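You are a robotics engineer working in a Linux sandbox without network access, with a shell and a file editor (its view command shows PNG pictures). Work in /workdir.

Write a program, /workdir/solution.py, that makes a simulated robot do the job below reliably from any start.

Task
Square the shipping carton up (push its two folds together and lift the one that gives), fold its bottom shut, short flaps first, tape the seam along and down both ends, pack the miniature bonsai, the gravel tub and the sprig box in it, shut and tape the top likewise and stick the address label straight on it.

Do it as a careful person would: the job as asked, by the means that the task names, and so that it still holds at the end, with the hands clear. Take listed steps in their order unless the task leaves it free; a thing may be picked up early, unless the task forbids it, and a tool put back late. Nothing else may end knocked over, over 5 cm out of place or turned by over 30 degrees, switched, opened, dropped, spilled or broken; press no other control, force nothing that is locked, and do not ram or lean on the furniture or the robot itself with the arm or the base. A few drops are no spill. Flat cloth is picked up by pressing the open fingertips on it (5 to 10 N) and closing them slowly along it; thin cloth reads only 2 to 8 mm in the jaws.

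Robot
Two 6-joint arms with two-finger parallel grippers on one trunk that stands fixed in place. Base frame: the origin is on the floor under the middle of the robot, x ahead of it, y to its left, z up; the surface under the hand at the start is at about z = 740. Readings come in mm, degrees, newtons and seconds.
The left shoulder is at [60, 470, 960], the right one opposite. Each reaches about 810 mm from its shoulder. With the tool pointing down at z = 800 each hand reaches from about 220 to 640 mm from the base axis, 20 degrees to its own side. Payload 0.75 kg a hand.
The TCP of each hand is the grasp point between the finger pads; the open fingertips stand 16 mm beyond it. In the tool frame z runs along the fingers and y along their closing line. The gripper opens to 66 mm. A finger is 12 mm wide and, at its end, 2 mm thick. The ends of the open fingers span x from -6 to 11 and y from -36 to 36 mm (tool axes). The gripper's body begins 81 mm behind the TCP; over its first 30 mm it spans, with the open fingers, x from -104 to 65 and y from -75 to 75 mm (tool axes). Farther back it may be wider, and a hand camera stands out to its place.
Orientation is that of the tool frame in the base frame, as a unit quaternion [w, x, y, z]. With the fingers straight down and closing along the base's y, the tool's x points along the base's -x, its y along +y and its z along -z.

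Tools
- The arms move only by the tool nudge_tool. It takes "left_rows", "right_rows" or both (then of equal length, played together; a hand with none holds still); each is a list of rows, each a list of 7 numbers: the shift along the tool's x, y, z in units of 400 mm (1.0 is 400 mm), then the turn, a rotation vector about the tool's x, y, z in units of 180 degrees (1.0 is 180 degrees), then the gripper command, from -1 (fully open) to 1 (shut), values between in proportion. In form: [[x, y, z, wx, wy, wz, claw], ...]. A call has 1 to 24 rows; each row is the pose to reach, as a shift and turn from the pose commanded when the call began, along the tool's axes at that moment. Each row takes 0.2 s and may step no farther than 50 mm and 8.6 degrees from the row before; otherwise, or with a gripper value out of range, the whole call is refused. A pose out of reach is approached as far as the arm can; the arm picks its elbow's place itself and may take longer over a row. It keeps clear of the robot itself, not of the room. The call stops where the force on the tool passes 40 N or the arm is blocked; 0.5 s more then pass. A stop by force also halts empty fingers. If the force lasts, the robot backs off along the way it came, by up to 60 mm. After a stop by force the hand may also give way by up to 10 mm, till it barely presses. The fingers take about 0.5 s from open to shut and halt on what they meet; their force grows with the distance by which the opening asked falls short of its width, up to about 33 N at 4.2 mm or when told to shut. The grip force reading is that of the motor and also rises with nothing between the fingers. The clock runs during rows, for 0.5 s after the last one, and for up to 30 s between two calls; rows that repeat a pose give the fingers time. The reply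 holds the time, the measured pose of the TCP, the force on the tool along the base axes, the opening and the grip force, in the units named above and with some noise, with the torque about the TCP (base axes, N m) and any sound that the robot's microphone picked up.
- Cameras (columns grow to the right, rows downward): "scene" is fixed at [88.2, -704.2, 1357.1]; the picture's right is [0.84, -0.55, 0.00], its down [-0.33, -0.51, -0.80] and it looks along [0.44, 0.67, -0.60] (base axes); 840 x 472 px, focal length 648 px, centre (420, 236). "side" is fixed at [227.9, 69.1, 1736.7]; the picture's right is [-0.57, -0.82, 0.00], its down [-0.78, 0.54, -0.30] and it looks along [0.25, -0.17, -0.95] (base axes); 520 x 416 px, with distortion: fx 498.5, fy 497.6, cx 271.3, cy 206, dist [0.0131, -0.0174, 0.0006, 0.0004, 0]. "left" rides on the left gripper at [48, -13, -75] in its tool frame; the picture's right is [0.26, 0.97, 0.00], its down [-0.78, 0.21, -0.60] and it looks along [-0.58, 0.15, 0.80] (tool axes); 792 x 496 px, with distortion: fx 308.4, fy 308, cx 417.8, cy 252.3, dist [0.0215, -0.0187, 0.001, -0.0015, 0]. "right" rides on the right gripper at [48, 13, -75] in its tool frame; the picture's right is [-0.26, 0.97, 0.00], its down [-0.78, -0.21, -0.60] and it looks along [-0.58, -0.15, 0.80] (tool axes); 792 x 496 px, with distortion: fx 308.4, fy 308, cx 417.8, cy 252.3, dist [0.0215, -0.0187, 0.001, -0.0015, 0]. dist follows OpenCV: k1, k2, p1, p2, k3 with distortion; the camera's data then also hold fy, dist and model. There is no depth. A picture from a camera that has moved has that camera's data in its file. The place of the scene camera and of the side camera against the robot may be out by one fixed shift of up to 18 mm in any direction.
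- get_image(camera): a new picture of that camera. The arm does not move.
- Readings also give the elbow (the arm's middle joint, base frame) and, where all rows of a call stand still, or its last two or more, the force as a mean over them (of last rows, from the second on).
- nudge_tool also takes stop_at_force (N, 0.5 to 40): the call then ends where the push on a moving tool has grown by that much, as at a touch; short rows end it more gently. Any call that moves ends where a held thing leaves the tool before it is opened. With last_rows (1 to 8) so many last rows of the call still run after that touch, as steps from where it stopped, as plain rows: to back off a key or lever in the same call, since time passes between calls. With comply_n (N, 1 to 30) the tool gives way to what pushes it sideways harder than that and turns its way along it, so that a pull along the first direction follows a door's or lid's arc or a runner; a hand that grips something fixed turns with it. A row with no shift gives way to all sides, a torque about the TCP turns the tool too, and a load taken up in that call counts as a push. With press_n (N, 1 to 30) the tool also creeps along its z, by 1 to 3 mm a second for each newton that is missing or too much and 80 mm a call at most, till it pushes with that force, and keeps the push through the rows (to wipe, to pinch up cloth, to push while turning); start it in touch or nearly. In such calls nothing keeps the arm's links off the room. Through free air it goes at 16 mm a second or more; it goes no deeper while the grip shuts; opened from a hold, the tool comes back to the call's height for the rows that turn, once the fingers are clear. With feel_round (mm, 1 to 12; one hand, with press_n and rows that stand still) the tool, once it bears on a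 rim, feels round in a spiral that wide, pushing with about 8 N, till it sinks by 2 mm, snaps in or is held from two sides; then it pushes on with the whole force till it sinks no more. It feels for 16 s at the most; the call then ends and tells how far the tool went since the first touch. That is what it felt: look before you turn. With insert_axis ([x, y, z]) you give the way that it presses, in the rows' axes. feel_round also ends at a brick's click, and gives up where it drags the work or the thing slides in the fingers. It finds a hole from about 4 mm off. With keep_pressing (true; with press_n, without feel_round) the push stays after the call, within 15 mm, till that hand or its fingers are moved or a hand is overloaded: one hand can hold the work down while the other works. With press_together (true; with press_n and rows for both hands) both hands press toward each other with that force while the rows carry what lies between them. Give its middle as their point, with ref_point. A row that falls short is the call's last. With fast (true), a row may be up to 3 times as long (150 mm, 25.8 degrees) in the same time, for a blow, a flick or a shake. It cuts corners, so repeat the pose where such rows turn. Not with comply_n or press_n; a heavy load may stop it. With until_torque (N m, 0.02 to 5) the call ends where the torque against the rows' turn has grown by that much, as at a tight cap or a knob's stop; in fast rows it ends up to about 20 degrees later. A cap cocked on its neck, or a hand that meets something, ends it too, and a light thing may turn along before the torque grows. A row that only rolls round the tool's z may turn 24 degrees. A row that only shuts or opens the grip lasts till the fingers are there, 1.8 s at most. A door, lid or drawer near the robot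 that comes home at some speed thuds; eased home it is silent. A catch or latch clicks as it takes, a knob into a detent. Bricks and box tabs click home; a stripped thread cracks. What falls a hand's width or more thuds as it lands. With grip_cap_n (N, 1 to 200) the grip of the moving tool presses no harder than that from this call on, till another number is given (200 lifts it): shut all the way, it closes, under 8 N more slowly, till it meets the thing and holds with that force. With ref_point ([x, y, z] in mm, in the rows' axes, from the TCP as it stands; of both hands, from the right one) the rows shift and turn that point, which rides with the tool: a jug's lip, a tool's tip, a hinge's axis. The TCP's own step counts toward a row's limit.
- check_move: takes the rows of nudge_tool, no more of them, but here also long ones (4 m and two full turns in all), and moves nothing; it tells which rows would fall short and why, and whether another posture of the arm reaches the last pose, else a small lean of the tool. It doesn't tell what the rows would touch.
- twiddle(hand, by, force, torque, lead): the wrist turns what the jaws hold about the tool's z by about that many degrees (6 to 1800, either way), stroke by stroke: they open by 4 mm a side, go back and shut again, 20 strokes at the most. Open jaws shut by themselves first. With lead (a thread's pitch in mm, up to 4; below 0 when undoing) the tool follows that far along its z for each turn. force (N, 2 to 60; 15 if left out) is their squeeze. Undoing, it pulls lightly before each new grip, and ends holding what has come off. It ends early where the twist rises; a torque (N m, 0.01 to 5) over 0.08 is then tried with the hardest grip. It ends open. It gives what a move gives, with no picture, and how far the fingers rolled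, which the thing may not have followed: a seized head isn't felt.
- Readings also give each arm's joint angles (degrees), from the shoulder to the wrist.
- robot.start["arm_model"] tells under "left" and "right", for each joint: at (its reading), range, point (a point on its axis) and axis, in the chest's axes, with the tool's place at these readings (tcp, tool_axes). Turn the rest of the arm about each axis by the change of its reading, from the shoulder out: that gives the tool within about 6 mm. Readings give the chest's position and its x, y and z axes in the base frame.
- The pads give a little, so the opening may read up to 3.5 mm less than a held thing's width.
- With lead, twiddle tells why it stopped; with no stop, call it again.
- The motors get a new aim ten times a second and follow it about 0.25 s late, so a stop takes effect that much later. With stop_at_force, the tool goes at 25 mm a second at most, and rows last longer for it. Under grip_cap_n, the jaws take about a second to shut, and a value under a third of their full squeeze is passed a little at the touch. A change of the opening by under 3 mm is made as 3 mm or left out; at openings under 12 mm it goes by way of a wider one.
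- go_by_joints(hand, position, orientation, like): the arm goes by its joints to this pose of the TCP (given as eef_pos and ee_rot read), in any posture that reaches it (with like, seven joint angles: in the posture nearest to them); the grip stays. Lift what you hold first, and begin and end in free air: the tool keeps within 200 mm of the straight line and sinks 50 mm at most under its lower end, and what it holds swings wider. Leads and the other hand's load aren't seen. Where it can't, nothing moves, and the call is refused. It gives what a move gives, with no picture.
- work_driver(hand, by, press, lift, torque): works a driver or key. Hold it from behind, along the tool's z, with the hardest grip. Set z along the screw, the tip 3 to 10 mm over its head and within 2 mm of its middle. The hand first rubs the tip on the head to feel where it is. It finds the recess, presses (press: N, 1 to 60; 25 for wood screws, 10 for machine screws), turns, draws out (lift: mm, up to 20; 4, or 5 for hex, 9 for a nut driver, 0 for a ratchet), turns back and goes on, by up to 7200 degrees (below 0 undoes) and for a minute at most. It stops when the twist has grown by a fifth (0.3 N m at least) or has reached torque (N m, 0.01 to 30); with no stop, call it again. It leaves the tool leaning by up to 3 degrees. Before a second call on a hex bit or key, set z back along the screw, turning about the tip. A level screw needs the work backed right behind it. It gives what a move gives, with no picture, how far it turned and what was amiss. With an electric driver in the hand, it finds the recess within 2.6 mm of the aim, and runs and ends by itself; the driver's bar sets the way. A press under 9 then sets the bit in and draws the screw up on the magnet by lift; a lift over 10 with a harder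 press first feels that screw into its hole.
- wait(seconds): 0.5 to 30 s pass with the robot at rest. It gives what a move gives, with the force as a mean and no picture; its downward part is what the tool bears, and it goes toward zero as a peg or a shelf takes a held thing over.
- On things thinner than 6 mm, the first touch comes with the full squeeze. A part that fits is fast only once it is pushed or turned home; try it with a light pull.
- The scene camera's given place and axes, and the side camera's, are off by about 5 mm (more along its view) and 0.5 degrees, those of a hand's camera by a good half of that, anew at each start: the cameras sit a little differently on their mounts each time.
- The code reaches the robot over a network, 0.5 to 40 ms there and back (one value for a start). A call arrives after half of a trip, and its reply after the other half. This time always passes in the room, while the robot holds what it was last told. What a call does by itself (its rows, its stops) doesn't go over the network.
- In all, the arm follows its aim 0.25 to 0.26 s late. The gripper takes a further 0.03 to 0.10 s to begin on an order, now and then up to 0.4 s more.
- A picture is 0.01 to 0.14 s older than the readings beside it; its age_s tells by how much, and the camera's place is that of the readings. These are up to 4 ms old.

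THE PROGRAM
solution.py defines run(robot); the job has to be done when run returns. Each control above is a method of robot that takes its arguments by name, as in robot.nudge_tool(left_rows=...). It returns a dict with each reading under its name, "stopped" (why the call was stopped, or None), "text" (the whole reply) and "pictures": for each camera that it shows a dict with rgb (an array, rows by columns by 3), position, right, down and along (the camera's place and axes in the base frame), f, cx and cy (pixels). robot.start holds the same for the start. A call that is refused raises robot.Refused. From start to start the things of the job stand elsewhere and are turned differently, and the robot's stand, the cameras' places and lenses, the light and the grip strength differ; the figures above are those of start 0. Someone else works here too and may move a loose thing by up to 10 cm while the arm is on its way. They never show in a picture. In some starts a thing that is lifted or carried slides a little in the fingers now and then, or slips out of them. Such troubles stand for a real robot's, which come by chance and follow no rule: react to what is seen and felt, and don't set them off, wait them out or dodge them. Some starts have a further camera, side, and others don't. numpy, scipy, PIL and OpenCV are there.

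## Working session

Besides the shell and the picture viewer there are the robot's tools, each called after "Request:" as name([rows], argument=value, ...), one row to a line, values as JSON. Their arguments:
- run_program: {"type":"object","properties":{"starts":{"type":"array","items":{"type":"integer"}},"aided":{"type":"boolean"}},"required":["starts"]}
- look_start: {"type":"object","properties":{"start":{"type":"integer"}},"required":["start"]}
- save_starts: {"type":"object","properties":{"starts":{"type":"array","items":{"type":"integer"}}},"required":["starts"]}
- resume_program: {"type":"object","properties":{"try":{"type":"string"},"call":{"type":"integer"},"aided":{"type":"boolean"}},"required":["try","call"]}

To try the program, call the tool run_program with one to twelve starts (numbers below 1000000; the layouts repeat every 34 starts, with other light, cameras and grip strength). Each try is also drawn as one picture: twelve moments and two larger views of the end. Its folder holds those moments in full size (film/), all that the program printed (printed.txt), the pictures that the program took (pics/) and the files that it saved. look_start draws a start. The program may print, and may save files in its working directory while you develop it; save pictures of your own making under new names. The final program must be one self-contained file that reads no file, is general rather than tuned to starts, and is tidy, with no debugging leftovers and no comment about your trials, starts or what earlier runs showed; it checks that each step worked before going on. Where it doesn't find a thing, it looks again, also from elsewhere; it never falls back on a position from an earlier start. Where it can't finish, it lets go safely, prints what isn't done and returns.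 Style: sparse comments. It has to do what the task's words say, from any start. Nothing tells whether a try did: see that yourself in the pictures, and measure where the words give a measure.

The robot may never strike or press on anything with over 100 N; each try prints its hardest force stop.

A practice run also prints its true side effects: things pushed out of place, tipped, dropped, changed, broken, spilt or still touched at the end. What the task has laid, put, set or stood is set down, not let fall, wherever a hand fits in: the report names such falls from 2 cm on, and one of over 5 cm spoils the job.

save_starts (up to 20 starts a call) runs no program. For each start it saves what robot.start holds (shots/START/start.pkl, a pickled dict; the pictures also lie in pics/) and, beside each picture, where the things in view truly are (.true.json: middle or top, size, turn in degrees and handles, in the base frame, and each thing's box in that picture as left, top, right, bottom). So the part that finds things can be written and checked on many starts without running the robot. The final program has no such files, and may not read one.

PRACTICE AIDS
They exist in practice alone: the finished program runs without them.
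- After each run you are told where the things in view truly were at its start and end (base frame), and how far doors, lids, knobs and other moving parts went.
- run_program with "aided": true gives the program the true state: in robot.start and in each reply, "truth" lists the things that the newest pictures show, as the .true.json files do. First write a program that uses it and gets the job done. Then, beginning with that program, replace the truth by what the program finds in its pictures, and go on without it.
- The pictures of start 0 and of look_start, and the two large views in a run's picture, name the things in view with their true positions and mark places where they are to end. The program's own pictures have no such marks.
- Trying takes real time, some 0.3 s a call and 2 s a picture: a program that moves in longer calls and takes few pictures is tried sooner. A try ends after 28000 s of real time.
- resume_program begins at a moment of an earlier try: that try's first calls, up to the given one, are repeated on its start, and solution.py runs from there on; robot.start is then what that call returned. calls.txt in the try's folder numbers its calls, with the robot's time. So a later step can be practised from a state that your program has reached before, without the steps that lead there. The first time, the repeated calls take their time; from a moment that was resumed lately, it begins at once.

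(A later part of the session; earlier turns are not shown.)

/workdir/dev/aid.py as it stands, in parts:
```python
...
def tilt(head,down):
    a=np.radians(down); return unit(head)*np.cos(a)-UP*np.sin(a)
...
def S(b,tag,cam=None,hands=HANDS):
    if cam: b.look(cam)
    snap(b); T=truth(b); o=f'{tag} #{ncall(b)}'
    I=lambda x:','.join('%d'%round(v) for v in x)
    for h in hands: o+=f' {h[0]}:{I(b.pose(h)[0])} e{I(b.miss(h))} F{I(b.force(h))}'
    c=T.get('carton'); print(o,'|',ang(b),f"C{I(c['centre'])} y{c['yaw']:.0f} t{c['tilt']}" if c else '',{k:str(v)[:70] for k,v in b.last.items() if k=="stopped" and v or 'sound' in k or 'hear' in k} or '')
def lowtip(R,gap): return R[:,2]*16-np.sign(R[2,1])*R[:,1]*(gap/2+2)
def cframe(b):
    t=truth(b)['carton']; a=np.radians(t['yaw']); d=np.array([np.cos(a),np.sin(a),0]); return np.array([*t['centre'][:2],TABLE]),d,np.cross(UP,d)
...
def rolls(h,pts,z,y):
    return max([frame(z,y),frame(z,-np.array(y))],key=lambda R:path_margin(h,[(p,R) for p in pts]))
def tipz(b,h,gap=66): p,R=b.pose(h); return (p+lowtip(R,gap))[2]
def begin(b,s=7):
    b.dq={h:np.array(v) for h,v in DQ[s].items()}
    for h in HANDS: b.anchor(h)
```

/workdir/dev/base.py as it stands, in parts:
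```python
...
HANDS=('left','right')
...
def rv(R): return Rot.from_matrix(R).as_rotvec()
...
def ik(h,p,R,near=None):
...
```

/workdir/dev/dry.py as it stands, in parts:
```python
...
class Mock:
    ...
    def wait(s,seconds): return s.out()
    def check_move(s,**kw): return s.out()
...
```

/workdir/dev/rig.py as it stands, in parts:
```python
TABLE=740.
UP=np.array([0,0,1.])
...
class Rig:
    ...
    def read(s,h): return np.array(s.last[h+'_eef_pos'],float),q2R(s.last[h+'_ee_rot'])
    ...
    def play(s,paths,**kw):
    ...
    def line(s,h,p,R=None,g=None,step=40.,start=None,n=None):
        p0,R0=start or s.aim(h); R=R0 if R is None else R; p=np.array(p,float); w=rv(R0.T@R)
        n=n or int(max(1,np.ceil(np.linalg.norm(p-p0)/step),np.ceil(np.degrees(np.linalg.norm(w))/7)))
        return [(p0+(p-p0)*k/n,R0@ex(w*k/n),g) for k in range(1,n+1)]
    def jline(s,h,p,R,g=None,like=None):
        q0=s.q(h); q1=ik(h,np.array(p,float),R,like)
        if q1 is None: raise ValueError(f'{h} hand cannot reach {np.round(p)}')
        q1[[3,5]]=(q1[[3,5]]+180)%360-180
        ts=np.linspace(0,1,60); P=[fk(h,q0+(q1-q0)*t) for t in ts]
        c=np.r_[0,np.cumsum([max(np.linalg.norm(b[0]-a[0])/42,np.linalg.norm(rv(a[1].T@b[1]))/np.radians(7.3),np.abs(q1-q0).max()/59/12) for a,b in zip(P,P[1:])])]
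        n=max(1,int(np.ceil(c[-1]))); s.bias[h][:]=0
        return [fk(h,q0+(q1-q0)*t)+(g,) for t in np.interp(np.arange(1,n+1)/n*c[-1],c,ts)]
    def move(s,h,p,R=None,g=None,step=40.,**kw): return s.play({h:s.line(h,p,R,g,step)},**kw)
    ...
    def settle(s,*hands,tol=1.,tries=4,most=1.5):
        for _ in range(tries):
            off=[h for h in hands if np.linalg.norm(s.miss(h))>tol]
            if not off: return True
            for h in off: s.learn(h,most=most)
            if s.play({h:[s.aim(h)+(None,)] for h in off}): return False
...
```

Request:
run_program(starts=[7], aided=true)

```text
start 7: the program ran to its end; ended at 37 s after 32 calls; force stops 0; side effects: none; picture: runs/034_start7/film.png
truly, at the start (base frame, mm): shipping carton middle [450.0, -55.0, 742.0], turned -90.0 degrees; miniature bonsai middle [456.0, 315.0, 783.0], turned -162.0 degrees; shipping carton inside top [400.0, -55.0, 818.0], turned -90.0 degrees; gravel tub middle [312.0, 283.0, 771.0], turned 174.0 degrees; sprig box middle [315.0, 152.0, 757.0], turned -12.0 degrees; address label middle [555.0, 220.0, 815.0], turned -90.0 degrees; shipping carton front bottom flap middle [356.0, -55.0, 742.0], turned to 0.0 degrees (shut 90.0, open 0.0); shipping carton left bottom flap middle [360.0, -20.0, 748.0], turned to 0.0 degrees (shut 90.0, open 0.0); shipping carton back bottom flap middle [356.0, -205.0, 751.0], turned to 0.0 degrees (shut 90.0, open 0.0); shipping carton left wall middle [450.0, -20.0, 748.0], turned to 2.0 degrees (shut 90.0, open 0.0); shipping carton back wall middle [450.0, -205.0, 751.0], turned to 178.0 degrees (shut 90.0, open 0.0); label feeder middle [581.0, 220.0, 777.0], turned -90.0 degrees; shipping carton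 left top flap middle [540.0, -20.0, 748.0], turned to 0.0 degrees (shut 90.0, open 0.0); shipping carton front top flap middle [544.0, -55.0, 742.0], turned to 0.0 degrees (shut 90.0, open 0.0); shipping carton back top flap middle [544.0, -205.0, 751.0], turned to 0.0 degrees (shut 90.0, open 0.0); red tape gun middle [464.0, -456.0, 769.0], turned 10.0 degrees
truly, at the end (base frame, mm): shipping carton middle [453.0, -53.0, 742.0], turned -92.0 degrees; miniature bonsai middle [456.0, 315.0, 783.0], turned -162.0 degrees; shipping carton inside top [403.0, -51.0, 818.0], turned -92.0 degrees; gravel tub middle [312.0, 283.0, 771.0], turned 174.0 degrees; sprig box middle [315.0, 152.0, 757.0], turned -12.0 degrees; address label middle [555.0, 220.0, 815.0], turned -90.0 degrees; shipping carton front bottom flap middle [359.0, -50.0, 742.0], turned to 0.0 degrees (shut 90.0, open 0.0); shipping carton left bottom flap middle [364.0, -15.0, 748.0], turned to 0.0 degrees (shut 90.0, open 0.0); shipping carton right bottom flap middle [357.0, -235.0, 744.0], turned to -0.0 degrees (shut 90.0, open 0.0); shipping carton back bottom flap middle [354.0, -200.0, 751.0], turned to 0.0 degrees (shut 90.0, open 0.0); shipping carton right wall middle [447.0, -238.0, 744.0], turned to 2.0 degrees (shut 90.0, open 0.0); shipping carton back wall middle [448.0, -203.0, 751.0], turned to 178.0 degrees (shut 90.0, open 0.0); shipping carton left wall middle [454.0, -18.0, 748.0], turned to 2.0 degrees (shut 90.0, open 0.0); red tape gun middle [464.0, -456.0, 769.0], turned 10.0 degrees; shipping carton right top flap middle [537.0, -240.0, 744.0], turned to -0.0 degrees (shut 90.0, open 0.0); shipping carton back top flap middle [542.0, -205.0, 751.0], turned to 0.0 degrees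 (shut 90.0, open 0.0)
truly, parts that move: shipping carton front bottom flap turns from 90 (shut) to 0 (open) degrees: 0 at the start, 0 to 0 on the way, 0 at the end; shipping carton left bottom flap turns from 90 (shut) to 0 (open) degrees: 0 at the start, 0 to 0 on the way, 0 at the end; shipping carton back bottom flap turns from 90 (shut) to 0 (open) degrees: 0 at the start, 0 to 0 on the way, 0 at the end; shipping carton left wall turns from 90 (shut) to 0 (open) degrees: 2 at the start, 2 to 2 on the way, 2 at the end; shipping carton back wall turns from 90 (shut) to 0 (open) degrees: 178 at the start, 178 to 178 on the way, 178 at the end; shipping carton left top flap turns from 90 (shut) to 0 (open) degrees: 0 at the start, 0 to 0 on the way, 0 at the end; shipping carton front top flap turns from 90 (shut) to 0 (open) degrees: 0 at the start, 0 to 0 on the way, 0 at the end; shipping carton back top flap turns from 90 (shut) to 0 (open) degrees: 0 at the start, 0 to 0 on the way, 0 at the end
```

```bash
cd /workdir && ./last && ./mo left,right,scene 4 400
```

```text
/workdir/runs/034_start7
  ! left hand out of reach, approached as far as the arm can: row 1 (row 1: the arm would meet the robot's body; short by 14.0 mm and 2.0 degrees)
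  ! left hand out of reach, approached as far as the arm can: row 3 (row 3: the arm would meet the robot's body; short by 6.0 mm and 0.0 degrees)
table #6 l:311,-78,796 e0,0,0 F-2,3,8 r:341,-322,780 e0,0,0 F-1,0,3 | lw2.0 C450,-55,742 y-90 t0 
{'left': np.float64(18.28906719638144), 'right': np.float64(1.9155065606050812)}
in #11 l:324,-73,806 e0,1,3 F-1,4,2 r:343,-324,783 e2,0,2 F0,1,-3 | lw2.0 C450,-55,742 y-90 t0 
9.488802284119629
pin #13 l:327,-73,799 e0,1,3 F-2,4,3 r:343,-324,783 e2,0,2 F0,0,-3 | lw2.0 C450,-55,742 y-90 t0 
2.931768910977098
under #15 l:327,-73,800 e0,0,3 F-2,4,2 r:347,-304,783 e6,-2,3 F-2,-1,2 | lw2.0 rw2.0 C452,-53,742 y-91 t0 
t3 #17 l:327,-74,800 e0,0,3 F-1,3,3 r:344,-303,790 e4,-2,3 F1,0,-4 | lw2.0 rw2.0 C453,-53,742 y-92 t0 
t6 #19 l:327,-74,800 e1,0,3 F-2,3,3 r:344,-301,797 e4,-1,2 F2,0,-4 | lw2.0 rw2.0 C453,-53,742 y-92 t0 
t10 #21 l:327,-74,800 e1,0,3 F-1,3,2 r:344,-299,807 e4,-2,2 F1,0,-4 | lw2.0 rw2.0 C453,-53,742 y-92 t0 
t14 #23 l:327,-74,800 e1,0,3 F-1,2,2 r:344,-296,817 e4,-1,3 F2,-1,-4 | lw2.0 rw2.0 C453,-53,742 y-92 t0 
t17 #25 l:328,-74,800 e1,0,4 F-1,3,1 r:344,-292,824 e4,-1,3 F2,0,-4 | lw2.0 rw2.0 C453,-53,742 y-92 t0 
lout #28 l:294,-72,803 e0,1,-1 F2,-4,-4 r:343,-292,824 e3,0,3 F1,0,-4 | lw2.0 rw2.0 C453,-53,742 y-92 t0 
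rout #30 l:293,-72,803 e0,2,-1 F2,-4,-3 r:345,-329,791 e4,0,3 F-2,1,3 | lw2.0 rw2.0 C453,-53,742 y-92 t0 
wait #32 l:293,-72,804 e0,2,1 F1,-2,-4 r:346,-330,791 e5,-1,3 F0,0,3 | lw2.0 rw2.0 C453,-53,742 y-92 t0 
/workdir/runs/034_start7 14 (1000, 1600, 3)
```

View /workdir/tmp/m.png

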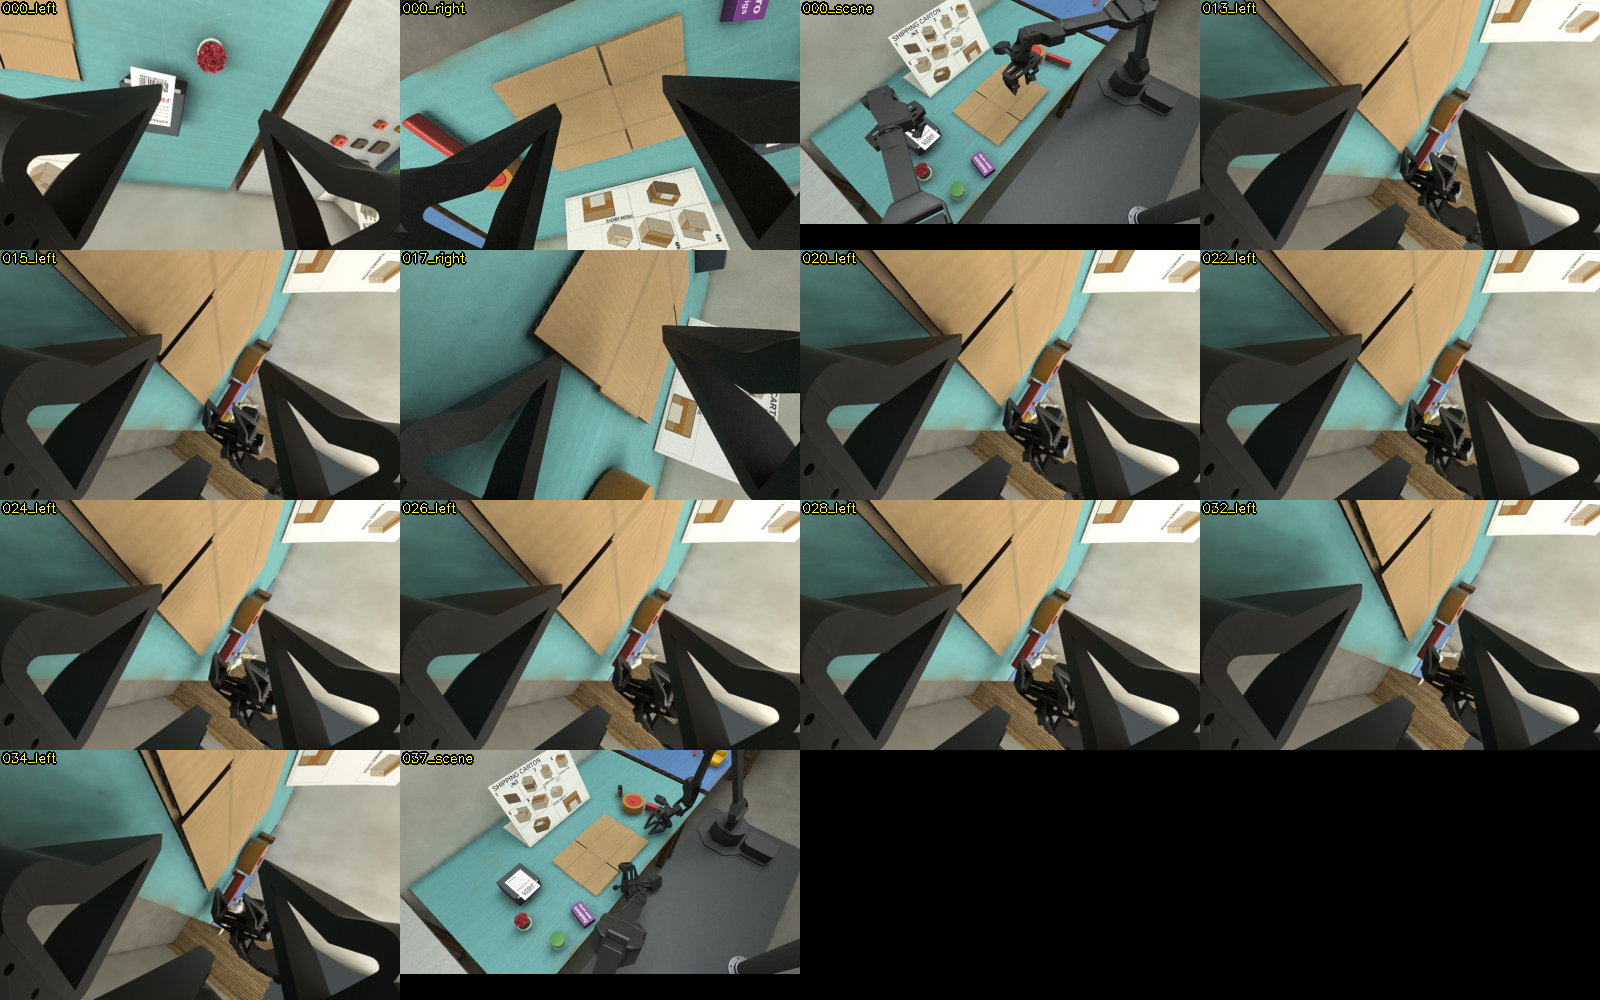

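```bash
cd /workdir && for r in 012 013 014 015 016 017 018 019 020 021 022; do echo "== $r"; f=$(ls runs/${r}_start7/out.txt runs/${r}_start7/printed.txt 2>/dev/null | head -1); grep -v '^ *$' $f | cut -c1-170 | tail -7; done
```

```text
== 012
40 phi60 #4 r:[ 391. -125. 1052.] e[1. 0. 8.] F[-4. -2. -4.] o22 | kw178 lw2 C[449 -54 742] y-90 t0 red tape gun[ 425 -102 1011] y39.0 t90 
75 phi60 #6 r:[ 430. -147. 1054.] e[ 5.  0. 10.] F[-8. -4. -6.] o22 | kw178 lw2 C[449 -54 742] y-90 t0 red tape gun[ 440 -108 1012] y72.0 t89 
75 phi20 #8 r:[ 405. -249.  966.] e[ 7.  2. 11.] F[ 0.  0. -3.] o22 | kw178 lw2 C[449 -54 742] y-90 t0 red tape gun[ 419 -191  963] y74.0 t88 
40 phi20 #10 r:[ 315. -192.  960.] e[7. 2. 5.] F[ 3.  1. -7.] o22 | kw178 lw2 C[449 -54 742] y-90 t0 red tape gun[ 361 -155  958] y41.0 t90 
right joint limit [ 43.   0. 116.  77.   8.  73.]
right joint limit [ 45.  -2. 136. 175.  31. -36.]
right joint limit [ 42.  -4. 142. 185.  37. -12.]
== 013
phi70 #2 r:[ 437.  -22. 1031.] e[ 2. -1.  9.] F[-4. -4. -6.] o22 | kw178 lw2 C[449 -54 742] y-90 t0 red tape gun[473 -28 984] y3.0 t91 
down #4 r:[442. -18. 959.] e[ 7.  2. 15.] F[-1. -1.  0.] o22 | kw178 lw2 C[449 -54 742] y-90 t0 red tape gun[478 -24 913] y3.0 t91 
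pull #6 r:[368. -18. 959.] e[12.  3. 15.] F[4. 3. 2.] o22 | kw178 lw2 C[449 -54 742] y-90 t0 red tape gun[405 -24 913] y4.0 t92 
lift #8 r:[ 361.  -21. 1013.] e[ 5. -1. -9.] F[-0. -0. -7.] o22 | kw178 lw2 C[449 -54 742] y-90 t0 red tape gun[396 -29 966] y-1.0 t90 
right hand cannot reach [534. -21. 996.]
right hand cannot reach [ 548. -121.  936.]
right joint limit [ 13.  73.  20.  67. 108. 141.]
== 014
back90 #31 l:[454. 104. 761.] e[36. 42.  6.] F[1. 0. 1.] o66 r:[ 419. -163.  899.] e[1. 4. 3.] F[3. 3. 0.] o26 | kw178 lw2 C[458 -13 801] y-92 t33 
  ! stopped in row 4 (right hand): the held thing left the tool; the commanded pose is now the measured one
off #33 l:[454. 104. 761.] e[35. 42.  5.] F[-1.  0.  0.] o66 r:[ 418. -198.  927.] e[0. 0. 0.] F[-3. -2. -1.] o23 | kw178 lw2 C[454 -31 803] y-91 t34 {'stopped': 'stopped
wait #35 l:[454. 104. 761.] e[35. 42.  6.] F[0. 1. 0.] o66 r:[ 418. -198.  927.] e[0. 0. 0.] F[-3. -1. -0.] o23 | kw178 lw2 C[454 -31 803] y-91 t34 
wait #37 l:[454. 104. 761.] e[36. 41.  6.] F[ 0.  0. -0.] o66 r:[ 418. -198.  927.] e[0. 0. 0.] F[-2. -1.  0.] o23 | kw178 lw2 C[454 -31 803] y-91 t34 
wait #39 l:[454. 104. 761.] e[36. 41.  6.] F[ 0. -0.  1.] o66 r:[ 418. -198.  927.] e[0. 0. 0.] F[-1. -1.  0.] o23 | kw178 lw2 C[454 -31 803] y-91 t34 
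end #41 l:[447. 180. 867.] e[29. 39.  1.] F[ 4. -2. -1.] o66 r:[ 418. -198.  927.] e[0. 0. 0.] F[-1. -1. -0.] o23 | kw178 lw2 C[454 -31 803] y-91 t34 
== 015
a5 #16 l:[456.  60. 755.] e[11. 14.  6.] F[-9. 13. 12.] o0 r:[ 441. -310.  762.] e[-4. -5. -5.] F[-0. -0. -2.] o66 | kw178 lw2 rw2 C[453 -61 745] y-92 t2 
a9 #17 l:[456.  60. 755.] e[11. 14.  6.] F[-8. 13. 13.] o0 r:[ 440. -308.  770.] e[-5. -4. -7.] F[ 0. -1. -2.] o66 | kw178 lw2 rw2 C[453 -61 743] y-92 t1 
seen #20 l:[456.  60. 755.] e[11. 14.  6.] F[-8. 13. 13.] o0 r:[ 440. -308.  770.] e[-5. -4. -7.] F[ 0. -1. -2.] o66 | kw178 lw2 rw2 C[453 -61 743] y-92 t1 
push26 #21 l:[458.  55. 755.] e[13. 17.  6.] F[-7. 13. 12.] o0 r:[ 444. -302.  762.] e[-1. -5.  3.] F[-3. -1.  2.] o66 | kw178 lw2 rw2 C[455 -66 745] y-92 t2 
a5 #22 l:[458.  54. 755.] e[13. 17.  6.] F[-7. 12. 12.] o0 r:[ 441. -302.  762.] e[-4. -5. -5.] F[-0.  0. -2.] o66 | kw178 lw2 rw2 C[456 -66 745] y-93 t2 
a9 #23 l:[458.  54. 755.] e[13. 17.  6.] F[-7. 14. 11.] o0 r:[ 440. -302.  770.] e[-5. -7. -7.] F[-0. -0. -2.] o66 | kw178 lw2 rw2 C[456 -66 743] y-93 t1 
seen #26 l:[458.  54. 755.] e[13. 17.  6.] F[-7. 14. 11.] o0 r:[ 440. -302.  770.] e[-5. -7. -7.] F[-0. -0. -2.] o66 | kw178 lw2 rw2 C[456 -66 743] y-93 t1 
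== 016
a5 #15 l:[444.  70. 755.] e[-1.  0.  5.] F[-7.  9. 12.] o0 r:[ 448. -312.  759.] e[  3. -19.  -3.] F[ 0. -8. -0.] o66 | kw178 lw2 rw2 C[450 -51 743] y-91 t1 
a8 #16 l:[444.  70. 755.] e[-1.  0.  5.] F[-7.  8. 12.] o0 r:[ 446. -312.  762.] e[  1. -20.  -8.] F[ 1. -7. -3.] o66 | kw178 lw2 rw2 C[450 -51 744] y-91 t0 
seen #18 l:[444.  70. 755.] e[-1.  0.  5.] F[-7.  8. 12.] o0 r:[ 446. -312.  762.] e[  1. -20.  -8.] F[ 1. -7. -3.] o66 | kw178 lw2 rw2 C[450 -51 744] y-91 t0 
push32 #20 l:[444.  70. 755.] e[-1.  0.  5.] F[-7.  8. 12.] o0 r:[ 453. -312.  759.] e[  8. -27.   5.] F[ -4. -14.   6.] o66 | kw178 lw2 rw2 C[451 -50 743] y-91 t1 
a5 #21 l:[444.  70. 755.] e[-1.  0.  5.] F[-7.  9. 13.] o0 r:[ 451. -312.  759.] e[  6. -27.  -3.] F[ -0. -12.   1.] o66 | kw178 lw2 rw2 C[451 -50 743] y-91 t1 
a8 #22 l:[444.  70. 755.] e[-1.  0.  5.] F[-7.  9. 13.] o0 r:[ 448. -312.  761.] e[  3. -28.  -9.] F[  2. -10.  -4.] o66 | kw178 lw2 rw2 C[450 -51 744] y-92 t0 
seen #24 l:[444.  70. 755.] e[-1.  0.  5.] F[-7.  9. 13.] o0 r:[ 448. -312.  761.] e[  3. -28.  -9.] F[  2. -10.  -4.] o66 | kw178 lw2 rw2 C[450 -51 744] y-92 t0 
== 017
a2 F15 #8 l:[443.  70. 755.] e[24. 20. 11.] F[-4. 14. 17.] o0 r:[ 448. -312.  763.] e[ 10. -33.  -1.] F[ -2. -14.  -1.] o66 | kw178 lw2 C[449 -50 742] y-90 t0 
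a6 F15 #9 l:[443.  69. 755.] e[24. 19. 11.] F[-3. 14. 16.] o0 r:[ 438. -282.  769.] e[-0. -3. -5.] F[-1.  1. -3.] o66 | kw178 lw2 C[447 -52 742] y-91 t0 
a9 F15 #10 l:[443.  69. 755.] e[24. 19. 11.] F[-3. 15. 19.] o0 r:[ 437. -278.  777.] e[-1.  0. -4.] F[ 1.  0. -2.] o66 | kw178 lw2 C[447 -52 742] y-91 t0 
a9 F20 #11 l:[443.  69. 755.] e[29. 27.  8.] F[-2. 16. 16.] o0 r:[ 433. -270.  778.] e[-1. -4. -4.] F[-1. -1. -2.] o66 | kw178 lw2 C[447 -52 742] y-91 t0 
a9 F25 #12 l:[440.  63. 755.] e[33. 31.  4.] F[-1. 15. 13.] o0 r:[ 431. -258.  781.] e[ 0. -4. -3.] F[-0. -0. -2.] o66 | kw178 lw2 C[446 -57 742] y-90 t0 
a9 F30 #13 l:[431.  51. 755.] e[30. 27.  1.] F[ 1. 12.  9.] o0 r:[ 427. -247.  782.] e[-0. -5. -4.] F[ 0. -1. -2.] o66 | kw178 lw2 C[441 -70 742] y-88 t0 
a9 F35 #14 l:[391.  18. 755.] e[-3.  2. -3.] F[-3.  2.  2.] o0 r:[ 423. -235.  784.] e[ 1. -4. -4.] F[ 1. -0. -2.] o66 | kw178 lw2 C[424 -99 742] y-78 t0 
== 018
a9 F8 #10 l:[437.  70. 755.] e[13.  3. 17.] F[-3.  9. 20.] o0 r:[ 437. -284.  782.] e[  5. -18.  -9.] F[-1. -8. -3.] o66 | kw178 lw2 C[450 -51 745] y-91 t2 
a9 F12 #13 l:[437.  70. 755.] e[16.  8. 15.] F[-1. 10. 19.] o0 r:[ 437. -284.  784.] e[  9. -27.  -8.] F[  1. -11.  -3.] o66 | kw178 lw2 rw2 C[450 -51 746] y-91 t2 
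a9 F16 #14 l:[437.  70. 755.] e[19. 13. 13.] F[-2. 12. 17.] o0 r:[ 437. -284.  784.] e[ 13. -35.  -9.] F[  0. -16.  -4.] o66 | kw178 lw2 rw2 C[450 -51 746] y-91 t2 
a9 F20 #15 l:[437.  70. 755.] e[22. 18. 11.] F[-4. 16. 18.] o0 r:[ 437. -284.  785.] e[ 17. -43.  -9.] F[  0. -19.  -2.] o66 | kw178 lw2 rw2 C[450 -51 746] y-91 t2 
a9 F25 #16 l:[437.  70. 755.] e[26. 24.  8.] F[-4. 20. 20.] o0 r:[ 437. -284.  785.] e[ 23. -54. -11.] F[  0. -24.  -2.] o66 | kw178 lw2 rw2 C[450 -51 746] y-91 t2 
  ! stopped in row 4 (right hand): the arm was blocked; the commanded pose is now the measured one
a9 F30 #17 l:[437.  70. 755.] e[0. 0. 0.] F[-2.  4.  5.] o0 r:[ 437. -284.  785.] e[0. 0. 0.] F[-1. -1. -0.] o66 | kw178 lw2 rw2 C[450 -51 746] y-90 t2 {'stopped': 'stopp
== 019
a2 F8 #14 l:[439.  70. 755.] e[15.  3. 17.] F[-0.  4. 13.] o0 r:[ 432. -270.  781.] e[-1. -1.  1.] F[-2. -1.  0.] o66 | kw178 lw2 C[451 -51 742] y-90 t0 
a5 F8 #16 l:[439.  70. 755.] e[15.  3. 17.] F[-2.  6. 12.] o0 r:[ 430. -270.  783.] e[-2. -1. -4.] F[-0.  0. -3.] o66 | kw178 lw2 C[451 -51 742] y-90 t0 
a8 F8 #17 l:[439.  70. 755.] e[15.  3. 17.] F[ 1.  4. 12.] o0 r:[ 431. -270.  791.] e[-2. -2. -4.] F[ 1.  0. -3.] o66 | kw178 lw2 C[451 -51 742] y-90 t0 
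a8 F12 #19 l:[439.  70. 755.] e[18.  8. 15.] F[-2.  7. 13.] o0 r:[ 426. -261.  792.] e[-3. -2. -4.] F[ 0. -1. -1.] o66 | kw178 lw2 C[451 -51 742] y-90 t0 
a8 F16 #20 l:[439.  70. 755.] e[21. 13. 13.] F[ 0.  9. 14.] o0 r:[ 422. -253.  794.] e[-3. -3. -3.] F[ 0. -1. -2.] o66 | kw178 lw2 C[451 -51 742] y-90 t0 
a8 F20 #21 l:[439.  70. 755.] e[24. 18. 11.] F[-1. 12. 12.] o0 r:[ 417. -245.  794.] e[-3. -3. -4.] F[-0.  1. -3.] o66 | kw178 lw2 C[451 -51 742] y-90 t0 
a8 F25 #22 l:[438.  68. 755.] e[27. 22.  9.] F[-1. 14. 11.] o0 r:[ 412. -233.  796.] e[-3. -2. -3.] F[ 0. -0. -1.] o66 | kw178 lw2 C[451 -53 742] y-90 t0 
== 020
a5 #21 l:[338. -77. 788.] e[  2. -15.  33.] F[-5.  4. 20.] o63 r:[ 413. -292.  774.] e[-2. -5. -8.] F[-1. -0. -6.] o66 | kw178 lw2 C[450 -55 742] y-90 t0 
a8 #22 l:[338. -77. 788.] e[  2. -15.  33.] F[-4.  3. 19.] o64 r:[ 415. -292.  783.] e[-0. -5. -6.] F[ 1. -1. -2.] o66 | kw178 lw2 C[450 -55 742] y-90 t0 
a12 #25 l:[338. -77. 788.] e[  2. -15.  33.] F[-4.  3. 19.] o63 r:[ 417. -289.  796.] e[ 2. -3. -4.] F[ 2.  1. -3.] o66 | kw178 lw2 rw2 C[450 -55 742] y-90 t0 
a16 #26 l:[338. -77. 788.] e[  2. -15.  33.] F[-4.  3. 19.] o63 r:[ 415. -287.  805.] e[ 0. -4. -5.] F[ 1. -0. -3.] o66 | kw178 lw2 rw2 C[450 -55 742] y-90 t0 
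a20 #27 l:[338. -77. 788.] e[  2. -15.  33.] F[-3.  3. 20.] o63 r:[ 414. -284.  814.] e[-1. -4. -6.] F[-0. -1. -2.] o66 | kw178 lw2 rw2 C[450 -55 742] y-90 t0 
back #31 l:[338. -77. 790.] e[  2. -16.  35.] F[-5.  5. 22.] o63 r:[ 417. -287.  779.] e[2. 1. 8.] F[-7. -2. 14.] o65 | kw178 lw2 C[450 -55 744] y-90 t1 
wait #33 l:[338. -78. 790.] e[  2. -16.  35.] F[-4.  4. 22.] o63 r:[ 417. -287.  779.] e[2. 1. 8.] F[-6. -2. 11.] o65 | kw178 lw2 C[450 -55 744] y-90 t1 
== 021
a5 #28 l:[360. -73. 789.] e[  3. -12.  33.] F[-1. -1.  8.] o65 r:[ 410. -293.  773.] e[-5. -5. -9.] F[-0. -0. -4.] o66 | kw178 lw2 C[471 -54 742] y-90 t0 
a8 #29 l:[360. -73. 789.] e[  3. -12.  33.] F[-0. -0.  9.] o65 r:[ 411. -292.  781.] e[-4. -5. -8.] F[ 0.  0. -3.] o66 | kw178 lw2 C[471 -54 742] y-90 t0 
a12 #32 l:[360. -73. 789.] e[  3. -12.  33.] F[-0. -1.  9.] o65 r:[ 411. -291.  791.] e[-4. -6. -9.] F[ 1. -0. -3.] o66 | kw178 lw2 rw2 C[471 -54 742] y-90 t0 
a16 #33 l:[360. -73. 789.] e[  3. -12.  33.] F[-0. -1. 10.] o65 r:[ 411. -289.  800.] e[-4. -6. -9.] F[-1.  0. -2.] o66 | kw178 lw2 rw2 C[471 -54 742] y-90 t0 
a20 #34 l:[360. -73. 789.] e[  3. -12.  33.] F[-0. -1.  9.] o64 r:[ 411. -285.  810.] e[-5. -6. -9.] F[-1. -0. -3.] o66 | kw178 lw2 rw2 C[471 -54 742] y-90 t0 
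back #38 l:[360. -73. 792.] e[  3. -12.  36.] F[-2. -0. 12.] o64 r:[ 415. -288.  777.] e[-0. -0.  6.] F[-4. -2. 11.] o65 | kw178 lw2 rw2 C[471 -54 746] y-90 t2 
wait #40 l:[360. -73. 792.] e[  3. -12.  36.] F[-2.  1. 13.] o64 r:[ 415. -288.  777.] e[-0. -0.  5.] F[-4. -2. 11.] o65 | kw178 lw2 rw2 C[471 -54 746] y-90 t2 
== 022
a5 #28 l:[330. -77. 789.] e[-1. -7. 17.] F[-1. -3.  8.] o65 r:[ 413. -291.  772.] e[-2. -4. -9.] F[ 1. -2. -5.] o66 | kw178 lw2 C[451 -55 742] y-90 t0 
a8 #29 l:[329. -76. 789.] e[-2. -7. 18.] F[-1. -2. 11.] o65 r:[ 413. -291.  779.] e[ -2.  -4. -11.] F[-0. -0. -7.] o66 | kw178 lw2 C[451 -55 752] y-90 t4 
a12 #32 l:[330. -76. 790.] e[-2. -7. 18.] F[-3. -1. 10.] o64 r:[ 415. -291.  790.] e[-0. -5. -9.] F[ 2. -1. -6.] o66 | kw178 lw2 rw2 C[449 -53 770] y-89 t12 
a16 #33 l:[329. -76. 791.] e[-3. -7. 19.] F[-4.  0. 12.] o64 r:[ 414. -290.  800.] e[ -1.  -7. -10.] F[ 0. -3. -6.] o66 | kw178 lw2 rw2 C[446 -52 785] y-89 t19 
a20 #34 l:[329. -76. 791.] e[-3. -7. 19.] F[-3. -0. 12.] o64 r:[ 414. -290.  809.] e[ -1. -10. -11.] F[ 1. -4. -5.] o66 | kw178 lw2 rw2 C[440 -51 801] y-88 t27 
back #38 l:[333. -75. 790.] e[ 2. -5. 18.] F[1. 3. 7.] o65 r:[ 418. -288.  773.] e[3. 0. 2.] F[ 1. -1.  2.] o66 | kw178 lw2 rw2 C[454 -50 742] y-88 t0 
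wait #40 l:[333. -75. 790.] e[ 2. -5. 18.] F[0. 2. 8.] o65 r:[ 418. -288.  773.] e[3. 0. 2.] F[ 0. -0.  2.] o66 | kw178 lw2 rw2 C[454 -50 742] y-88 t0 
```

View /workdir/start0/pics/000_scene.png

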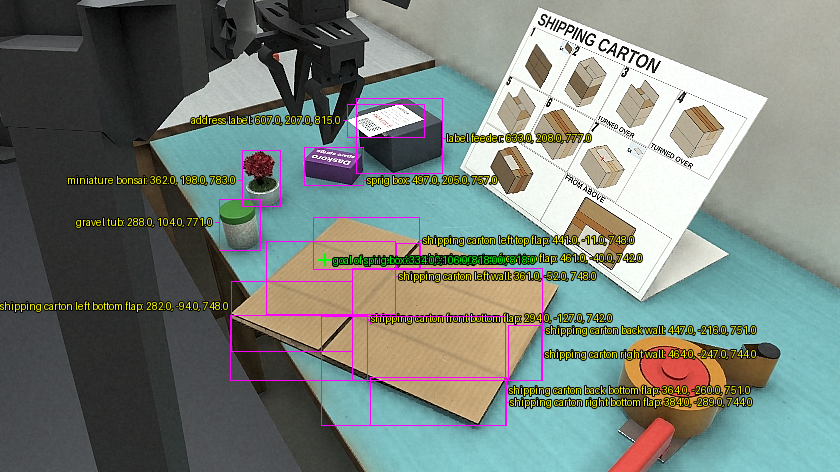

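```bash
cd /workdir && cat > dev/x_sq.py <<'E'
def corner(R,gap,v):
    return lowtip(R,gap)+R[:,0]*6*np.sign(R[:,0]@v)
def main(b):
    begin(b); c,d,v=cframe(b)
    zl=tilt(v+d*1.3,31); pl=c+d*0-v*142; RL=rolls('left',[pl+UP*40,pl+UP*140],zl,UP); tl=corner(RL,66,v)
    zr=tilt(-d+v*.3,31); pr=c+d*274-v*112; RR=rolls('right',[pr+UP*40,pr+UP*140],zr,UP); tr=lowtip(RR,66)
    b.play({'left':b.jline('left',pl-tl+UP*90,RL,66),'right':b.jline('right',pr-tr+UP*90,RR,66)})
    b.play({'left':b.line('left',pl-tl+UP*10),'right':b.line('right',pr-tr+UP*10)}); b.settle(*HANDS)
    b.play({'left':b.line('left',pl-tl-UP*8,step=5),'right':b.line('right',pr-tr-UP*8,step=5)}); S(b,'table')
    z={h:tipz(b,h)-TABLE for h in HANDS}; print(z); pl=pl+UP*z['left']-tl; pr=pr+UP*z['right']-tr
    b.play({'left':b.line('left',pl+UP*6,step=5)}); b.settle('left',tol=.7)
    b.move('left',pl+UP*6+v*19,step=4); S(b,'in','left'); print(tipz(b,'left')-TABLE-z['left'])
    b.move('left',pl-UP*2+v*20,step=3); S(b,'pin','left'); print(tipz(b,'left')-TABLE-z['left'])
    b.move('right',pr-UP*2,step=4); b.move('right',pr-UP*2-d*24,step=4); S(b,'under','right'); print(tipz(b,'right')-TABLE-z['right'])
    for t in (4,8,12,16,20):
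        a=np.radians(t); b.move('right',pr-d*(24+min(t,12)*.8+142*(1-np.cos(a)))+UP*138*np.sin(a),step=4); S(b,f't{t}','left')
    b.move('left',pl+UP*7+v*16,step=3); b.move('left',pl+UP*7-v*15,step=5); S(b,'lout','left')
    b.move('right',pr+UP*8-d*24,step=5); b.move('right',pr+UP*8+d*5,step=5); S(b,'rout','left'); b.wait(10); S(b,'wait','scene')
E
./mk dev/x_sq.py 7
```

```text
dry ok, calls 39
```

Request:
run_program(starts=[7], aided=true)

```text
start 7: the program ran to its end; ended at 41 s after 33 calls; force stops 0; side effects: none; picture: runs/035_start7/film.png
truly, at the start (base frame, mm): shipping carton middle [450.0, -55.0, 742.0], turned -90.0 degrees; miniature bonsai middle [456.0, 315.0, 783.0], turned -162.0 degrees; shipping carton inside top [400.0, -55.0, 818.0], turned -90.0 degrees; gravel tub middle [312.0, 283.0, 771.0], turned 174.0 degrees; sprig box middle [315.0, 152.0, 757.0], turned -12.0 degrees; address label middle [555.0, 220.0, 815.0], turned -90.0 degrees; shipping carton front bottom flap middle [356.0, -55.0, 742.0], turned to 0.0 degrees (shut 90.0, open 0.0); shipping carton left bottom flap middle [360.0, -20.0, 748.0], turned to 0.0 degrees (shut 90.0, open 0.0); shipping carton back bottom flap middle [356.0, -205.0, 751.0], turned to 0.0 degrees (shut 90.0, open 0.0); shipping carton left wall middle [450.0, -20.0, 748.0], turned to 2.0 degrees (shut 90.0, open 0.0); shipping carton back wall middle [450.0, -205.0, 751.0], turned to 178.0 degrees (shut 90.0, open 0.0); label feeder middle [581.0, 220.0, 777.0], turned -90.0 degrees; shipping carton left top flap middle [540.0, -20.0, 748.0], turned to 0.0 degrees (shut 90.0, open 0.0); shipping carton front top flap middle [544.0, -55.0, 742.0], turned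 to 0.0 degrees (shut 90.0, open 0.0); shipping carton back top flap middle [544.0, -205.0, 751.0], turned to 0.0 degrees (shut 90.0, open 0.0); red tape gun middle [464.0, -456.0, 769.0], turned 10.0 degrees
truly, at the end (base frame, mm): shipping carton middle [455.0, -41.0, 742.0], turned -92.0 degrees; miniature bonsai middle [456.0, 315.0, 783.0], turned -162.0 degrees; shipping carton inside top [405.0, -40.0, 818.0], turned -92.0 degrees; gravel tub middle [312.0, 283.0, 771.0], turned 174.0 degrees; sprig box middle [315.0, 152.0, 757.0], turned -12.0 degrees; address label middle [555.0, 220.0, 815.0], turned -90.0 degrees; shipping carton front bottom flap middle [361.0, -38.0, 742.0], turned to 0.1 degrees (shut 90.0, open 0.0); shipping carton left bottom flap middle [366.0, -4.0, 748.0], turned to 0.3 degrees (shut 90.0, open 0.0); shipping carton right bottom flap middle [359.0, -224.0, 745.0], turned to 1.1 degrees (shut 90.0, open 0.0); shipping carton back bottom flap middle [356.0, -188.0, 752.0], turned to -1.1 degrees (shut 90.0, open 0.0); shipping carton right wall middle [449.0, -227.0, 744.0], turned to 2.0 degrees (shut 90.0, open 0.0); shipping carton back wall middle [450.0, -191.0, 751.0], turned to 178.0 degrees (shut 90.0, open 0.0); shipping carton left wall middle [456.0, -6.0, 748.0], turned to 2.0 degrees (shut 90.0, open 0.0); red tape gun middle [464.0, -456.0, 769.0], turned 10.0 degrees; shipping carton right top flap middle [539.0, -229.0, 745.0], turned to 0.4 degrees (shut 90.0, open 0.0); shipping carton back top flap middle [544.0, -194.0, 751.0], turned to -0.0 degrees (shut 90.0, open 0.0)
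truly, parts that move: shipping carton front bottom flap turns from 90 (shut) to 0 (open) degrees: 0 at the start, -1.4 to 0.1 on the way, 0.1 at the end; shipping carton left bottom flap turns from 90 (shut) to 0 (open) degrees: 0 at the start, 0 to 1.7 on the way, 0.3 at the end; shipping carton back bottom flap turns from 90 (shut) to 0 (open) degrees: 0 at the start, -2.2 to 0 on the way, -1.1 at the end; shipping carton left wall turns from 90 (shut) to 0 (open) degrees: 2 at the start, 2 to 2 on the way, 2 at the end; shipping carton back wall turns from 90 (shut) to 0 (open) degrees: 178 at the start, 178 to 178 on the way, 178 at the end; shipping carton left top flap turns from 90 (shut) to 0 (open) degrees: 0 at the start, 0 to 0 on the way, 0 at the end; shipping carton front top flap turns from 90 (shut) to 0 (open) degrees: 0 at the start, 0 to 0.1 on the way, 0.1 at the end; shipping carton back top flap turns from 90 (shut) to 0 (open) degrees: 0 at the start, 0 to 0 on the way, -0 at the end
```

```bash
cd /workdir && ./last && ./mo left,right,scene 4 400 - 3:
```

```text
/workdir/runs/035_start7
  ! left hand out of reach, approached as far as the arm can: row 3 (row 3: the arm would meet the robot's body; short by 3.0 mm and 0.0 degrees)
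  ! left hand out of reach, approached as far as the arm can: row 4 (row 4: the arm would meet the robot's body; short by 5.0 mm and 0.0 degrees)
table #5 l:306,-73,803 e0,0,0 F-4,8,14 r:344,-326,777 e0,0,0 F-5,-7,14 | lw2.0 C450,-55,742 y-90 t0 
{'left': np.float64(24.690866348122768), 'right': np.float64(-1.7769550008733859)}
in #10 l:325,-62,811 e0,0,2 F-1,3,2 r:344,-326,776 e0,0,0 F-7,-7,14 | lw2.0 C450,-55,742 y-90 t0 
7.915266980606475
pin #12 l:325,-63,802 e-1,-1,1 F-2,4,2 r:344,-326,776 e0,0,0 F-8,-7,14 | lw2.0 C450,-55,742 y-90 t0 
-0.8873791458343021
under #15 l:326,-63,802 e0,-1,1 F-3,3,1 r:346,-307,777 e7,-6,2 F-3,-10,8 | lw2.0 rw2.0 C450,-55,742 y-90 t0 
0.35148133477559895
t4 #17 l:326,-63,803 e0,-1,2 F-2,3,2 r:340,-294,785 e1,3,-1 F1,-1,-4 | lw2.0 rb0.4 rw2.0 C452,-49,744 y-91 t1 
t8 #19 l:326,-63,803 e0,-1,2 F-1,2,2 r:340,-291,794 e0,2,-2 F2,-1,-4 | lw2.0 rb0.4 rw2.0 C452,-47,747 y-91 t3 
t12 #21 l:326,-63,803 e1,-1,2 F-2,4,2 r:340,-286,803 e1,2,-2 F2,-1,-4 | ft0.1 lw2.0 rb0.4 rw2.0 C454,-43,750 y-92 t4 
t16 #23 l:327,-64,803 e1,-1,2 F-2,3,3 r:340,-284,812 e0,2,-3 F2,-1,-5 | kb-0.4 fb-0.2 ft0.1 lb0.6 lw2.0 rb0.7 rw2.0 C454,-42,752 y-92 t5 
t20 #25 l:328,-64,805 e2,-2,4 F-1,3,4 r:340,-283,820 e1,0,-4 F1,-1,-7 | kb-2.2 fb-1.4 ft0.1 lb1.7 lw2.0 rb2.4 rw2.0 C454,-42,754 y-92 t6 
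lout #28 l:292,-62,810 e1,0,0 F1,-4,-3 r:339,-282,821 e0,1,-2 F1,1,-4 | kb-2.1 fb-1.4 lb1.6 lw2.0 rb2.4 rw2.0 C454,-40,754 y-92 t6 
rout #31 l:291,-62,810 e0,0,0 F1,-4,-4 r:341,-327,783 e2,3,-1 F-1,1,-1 | kb-1.1 fb0.1 lb0.3 lw2.0 rb1.1 rt0.4 rw2.0 C455,-41,742 y-92 t0 
wait #33 l:290,-62,811 e-1,0,1 F1,-2,-2 r:342,-327,784 e3,3,-1 F-1,1,-1 | kb-1.1 fb0.1 lb0.3 lw2.0 rb1.1 rt0.4 rw2.0 C455,-41,742 y-92 t0 
/workdir/runs/035_start7 11 (750, 1600, 3)
```

```bash
cd /workdir && cat > dev/x_ko.py <<'E'
import re
def main(b):
    out=[]
    for h in ('left',):
        p0,R0=b.read(h)
        for head,down,roll in ((-52,31,1),(0,33,1),(-90,45,0),(0,90,0)):
            z=tilt([np.cos(np.radians(head)),np.sin(np.radians(head)),0],down)
            for y in (-80,0,60,120,180,240):
                for zz in (870,910,1000,1100):
                    W=[np.array([x,y,zz],float) for x in np.arange(290,40,-11)][:23]
                    R=rolls(h,[W[0]+z*199.6],z,UP if roll else np.cross(z,[.01,.001,1]) if down<90 else [0,1,0])
                    if ik(h,W[0]+z*199.6,R) is None: continue
                    rows=[[float(t) for t in(*(R0.T@(w+z*199.6-p0)/400),*(rv(R0.T@R)/np.pi),-1)] for w in W]
                    try: t=b.r.check_move(**{h+'_rows':rows})['text']
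                    except Exception as e: t=str(e)
                    out.append((h,head,down,y,zz,R,t))
    pickle.dump(out,open('ko.pkl','wb')); print(out[5][-1])
E
./mk dev/x_ko.py 7
```

```text
dry ok, calls 92
```

Request:
run_program(starts=[7], aided=true)

```text
start 7: the program ran to its end; ended at 1 s after 92 calls; force stops 0; side effects: none; picture: runs/036_start7/film.png
truly, at the start (base frame, mm): shipping carton middle [450.0, -55.0, 742.0], turned -90.0 degrees; miniature bonsai middle [456.0, 315.0, 783.0], turned -162.0 degrees; shipping carton inside top [400.0, -55.0, 818.0], turned -90.0 degrees; gravel tub middle [312.0, 283.0, 771.0], turned 174.0 degrees; sprig box middle [315.0, 152.0, 757.0], turned -12.0 degrees; address label middle [555.0, 220.0, 815.0], turned -90.0 degrees; shipping carton front bottom flap middle [356.0, -55.0, 742.0], turned to 0.0 degrees (shut 90.0, open 0.0); shipping carton left bottom flap middle [360.0, -20.0, 748.0], turned to 0.0 degrees (shut 90.0, open 0.0); shipping carton back bottom flap middle [356.0, -205.0, 751.0], turned to 0.0 degrees (shut 90.0, open 0.0); shipping carton left wall middle [450.0, -20.0, 748.0], turned to 2.0 degrees (shut 90.0, open 0.0); shipping carton back wall middle [450.0, -205.0, 751.0], turned to 178.0 degrees (shut 90.0, open 0.0); label feeder middle [581.0, 220.0, 777.0], turned -90.0 degrees; shipping carton left top flap middle [540.0, -20.0, 748.0], turned to 0.0 degrees (shut 90.0, open 0.0); shipping carton front top flap middle [544.0, -55.0, 742.0], turned to 0.0 degrees (shut 90.0, open 0.0); shipping carton back top flap middle [544.0, -205.0, 751.0], turned to 0.0 degrees (shut 90.0, open 0.0); red tape gun middle [464.0, -456.0, 769.0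], turned 10.0 degrees
truly, at the end (base frame, mm): shipping carton middle [450.0, -55.0, 742.0], turned -90.0 degrees; miniature bonsai middle [456.0, 315.0, 783.0], turned -162.0 degrees; shipping carton inside top [400.0, -55.0, 818.0], turned -90.0 degrees; gravel tub middle [312.0, 283.0, 771.0], turned 174.0 degrees; sprig box middle [315.0, 152.0, 757.0], turned -12.0 degrees; address label middle [555.0, 220.0, 815.0], turned -90.0 degrees; shipping carton front bottom flap middle [356.0, -55.0, 742.0], turned to 0.0 degrees (shut 90.0, open 0.0); shipping carton left bottom flap middle [360.0, -20.0, 748.0], turned to 0.0 degrees (shut 90.0, open 0.0); shipping carton back bottom flap middle [356.0, -205.0, 751.0], turned to 0.0 degrees (shut 90.0, open 0.0); shipping carton left wall middle [450.0, -20.0, 748.0], turned to 2.0 degrees (shut 90.0, open 0.0); shipping carton back wall middle [450.0, -205.0, 751.0], turned to 178.0 degrees (shut 90.0, open 0.0); label feeder middle [581.0, 220.0, 777.0], turned -90.0 degrees; shipping carton left top flap middle [540.0, -20.0, 748.0], turned to 0.0 degrees (shut 90.0, open 0.0); shipping carton front top flap middle [544.0, -55.0, 742.0], turned to 0.0 degrees (shut 90.0, open 0.0); shipping carton back top flap middle [544.0, -205.0, 751.0], turned to 0.0 degrees (shut 90.0, open 0.0); red tape gun middle [464.0, -456.0, 769.0], turned 10.0 degrees
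truly, parts that move: shipping carton front bottom flap turns from 90 (shut) to 0 (open) degrees: 0 at the start, 0 to 0 on the way, 0 at the end; shipping carton left bottom flap turns from 90 (shut) to 0 (open) degrees: 0 at the start, 0 to 0 on the way, 0 at the end; shipping carton back bottom flap turns from 90 (shut) to 0 (open) degrees: 0 at the start, 0 to 0 on the way, 0 at the end; shipping carton left wall turns from 90 (shut) to 0 (open) degrees: 2 at the start, 2 to 2 on the way, 2 at the end; shipping carton back wall turns from 90 (shut) to 0 (open) degrees: 178 at the start, 178 to 178 on the way, 178 at the end; shipping carton left top flap turns from 90 (shut) to 0 (open) degrees: 0 at the start, 0 to 0 on the way, 0 at the end; shipping carton front top flap turns from 90 (shut) to 0 (open) degrees: 0 at the start, 0 to 0 on the way, 0 at the end; shipping carton back top flap turns from 90 (shut) to 0 (open) degrees: 0 at the start, 0 to 0 on the way, 0 at the end
```

```bash
cd /workdir && ./last 1 900
```

```text
/workdir/runs/036_start7
left hand would fall short: row 1, 2, 3, 4 (row 1: the arm would meet the other arm; short by 69.0 mm and 22.0 degrees; another posture of the arm reaches the last pose)
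```

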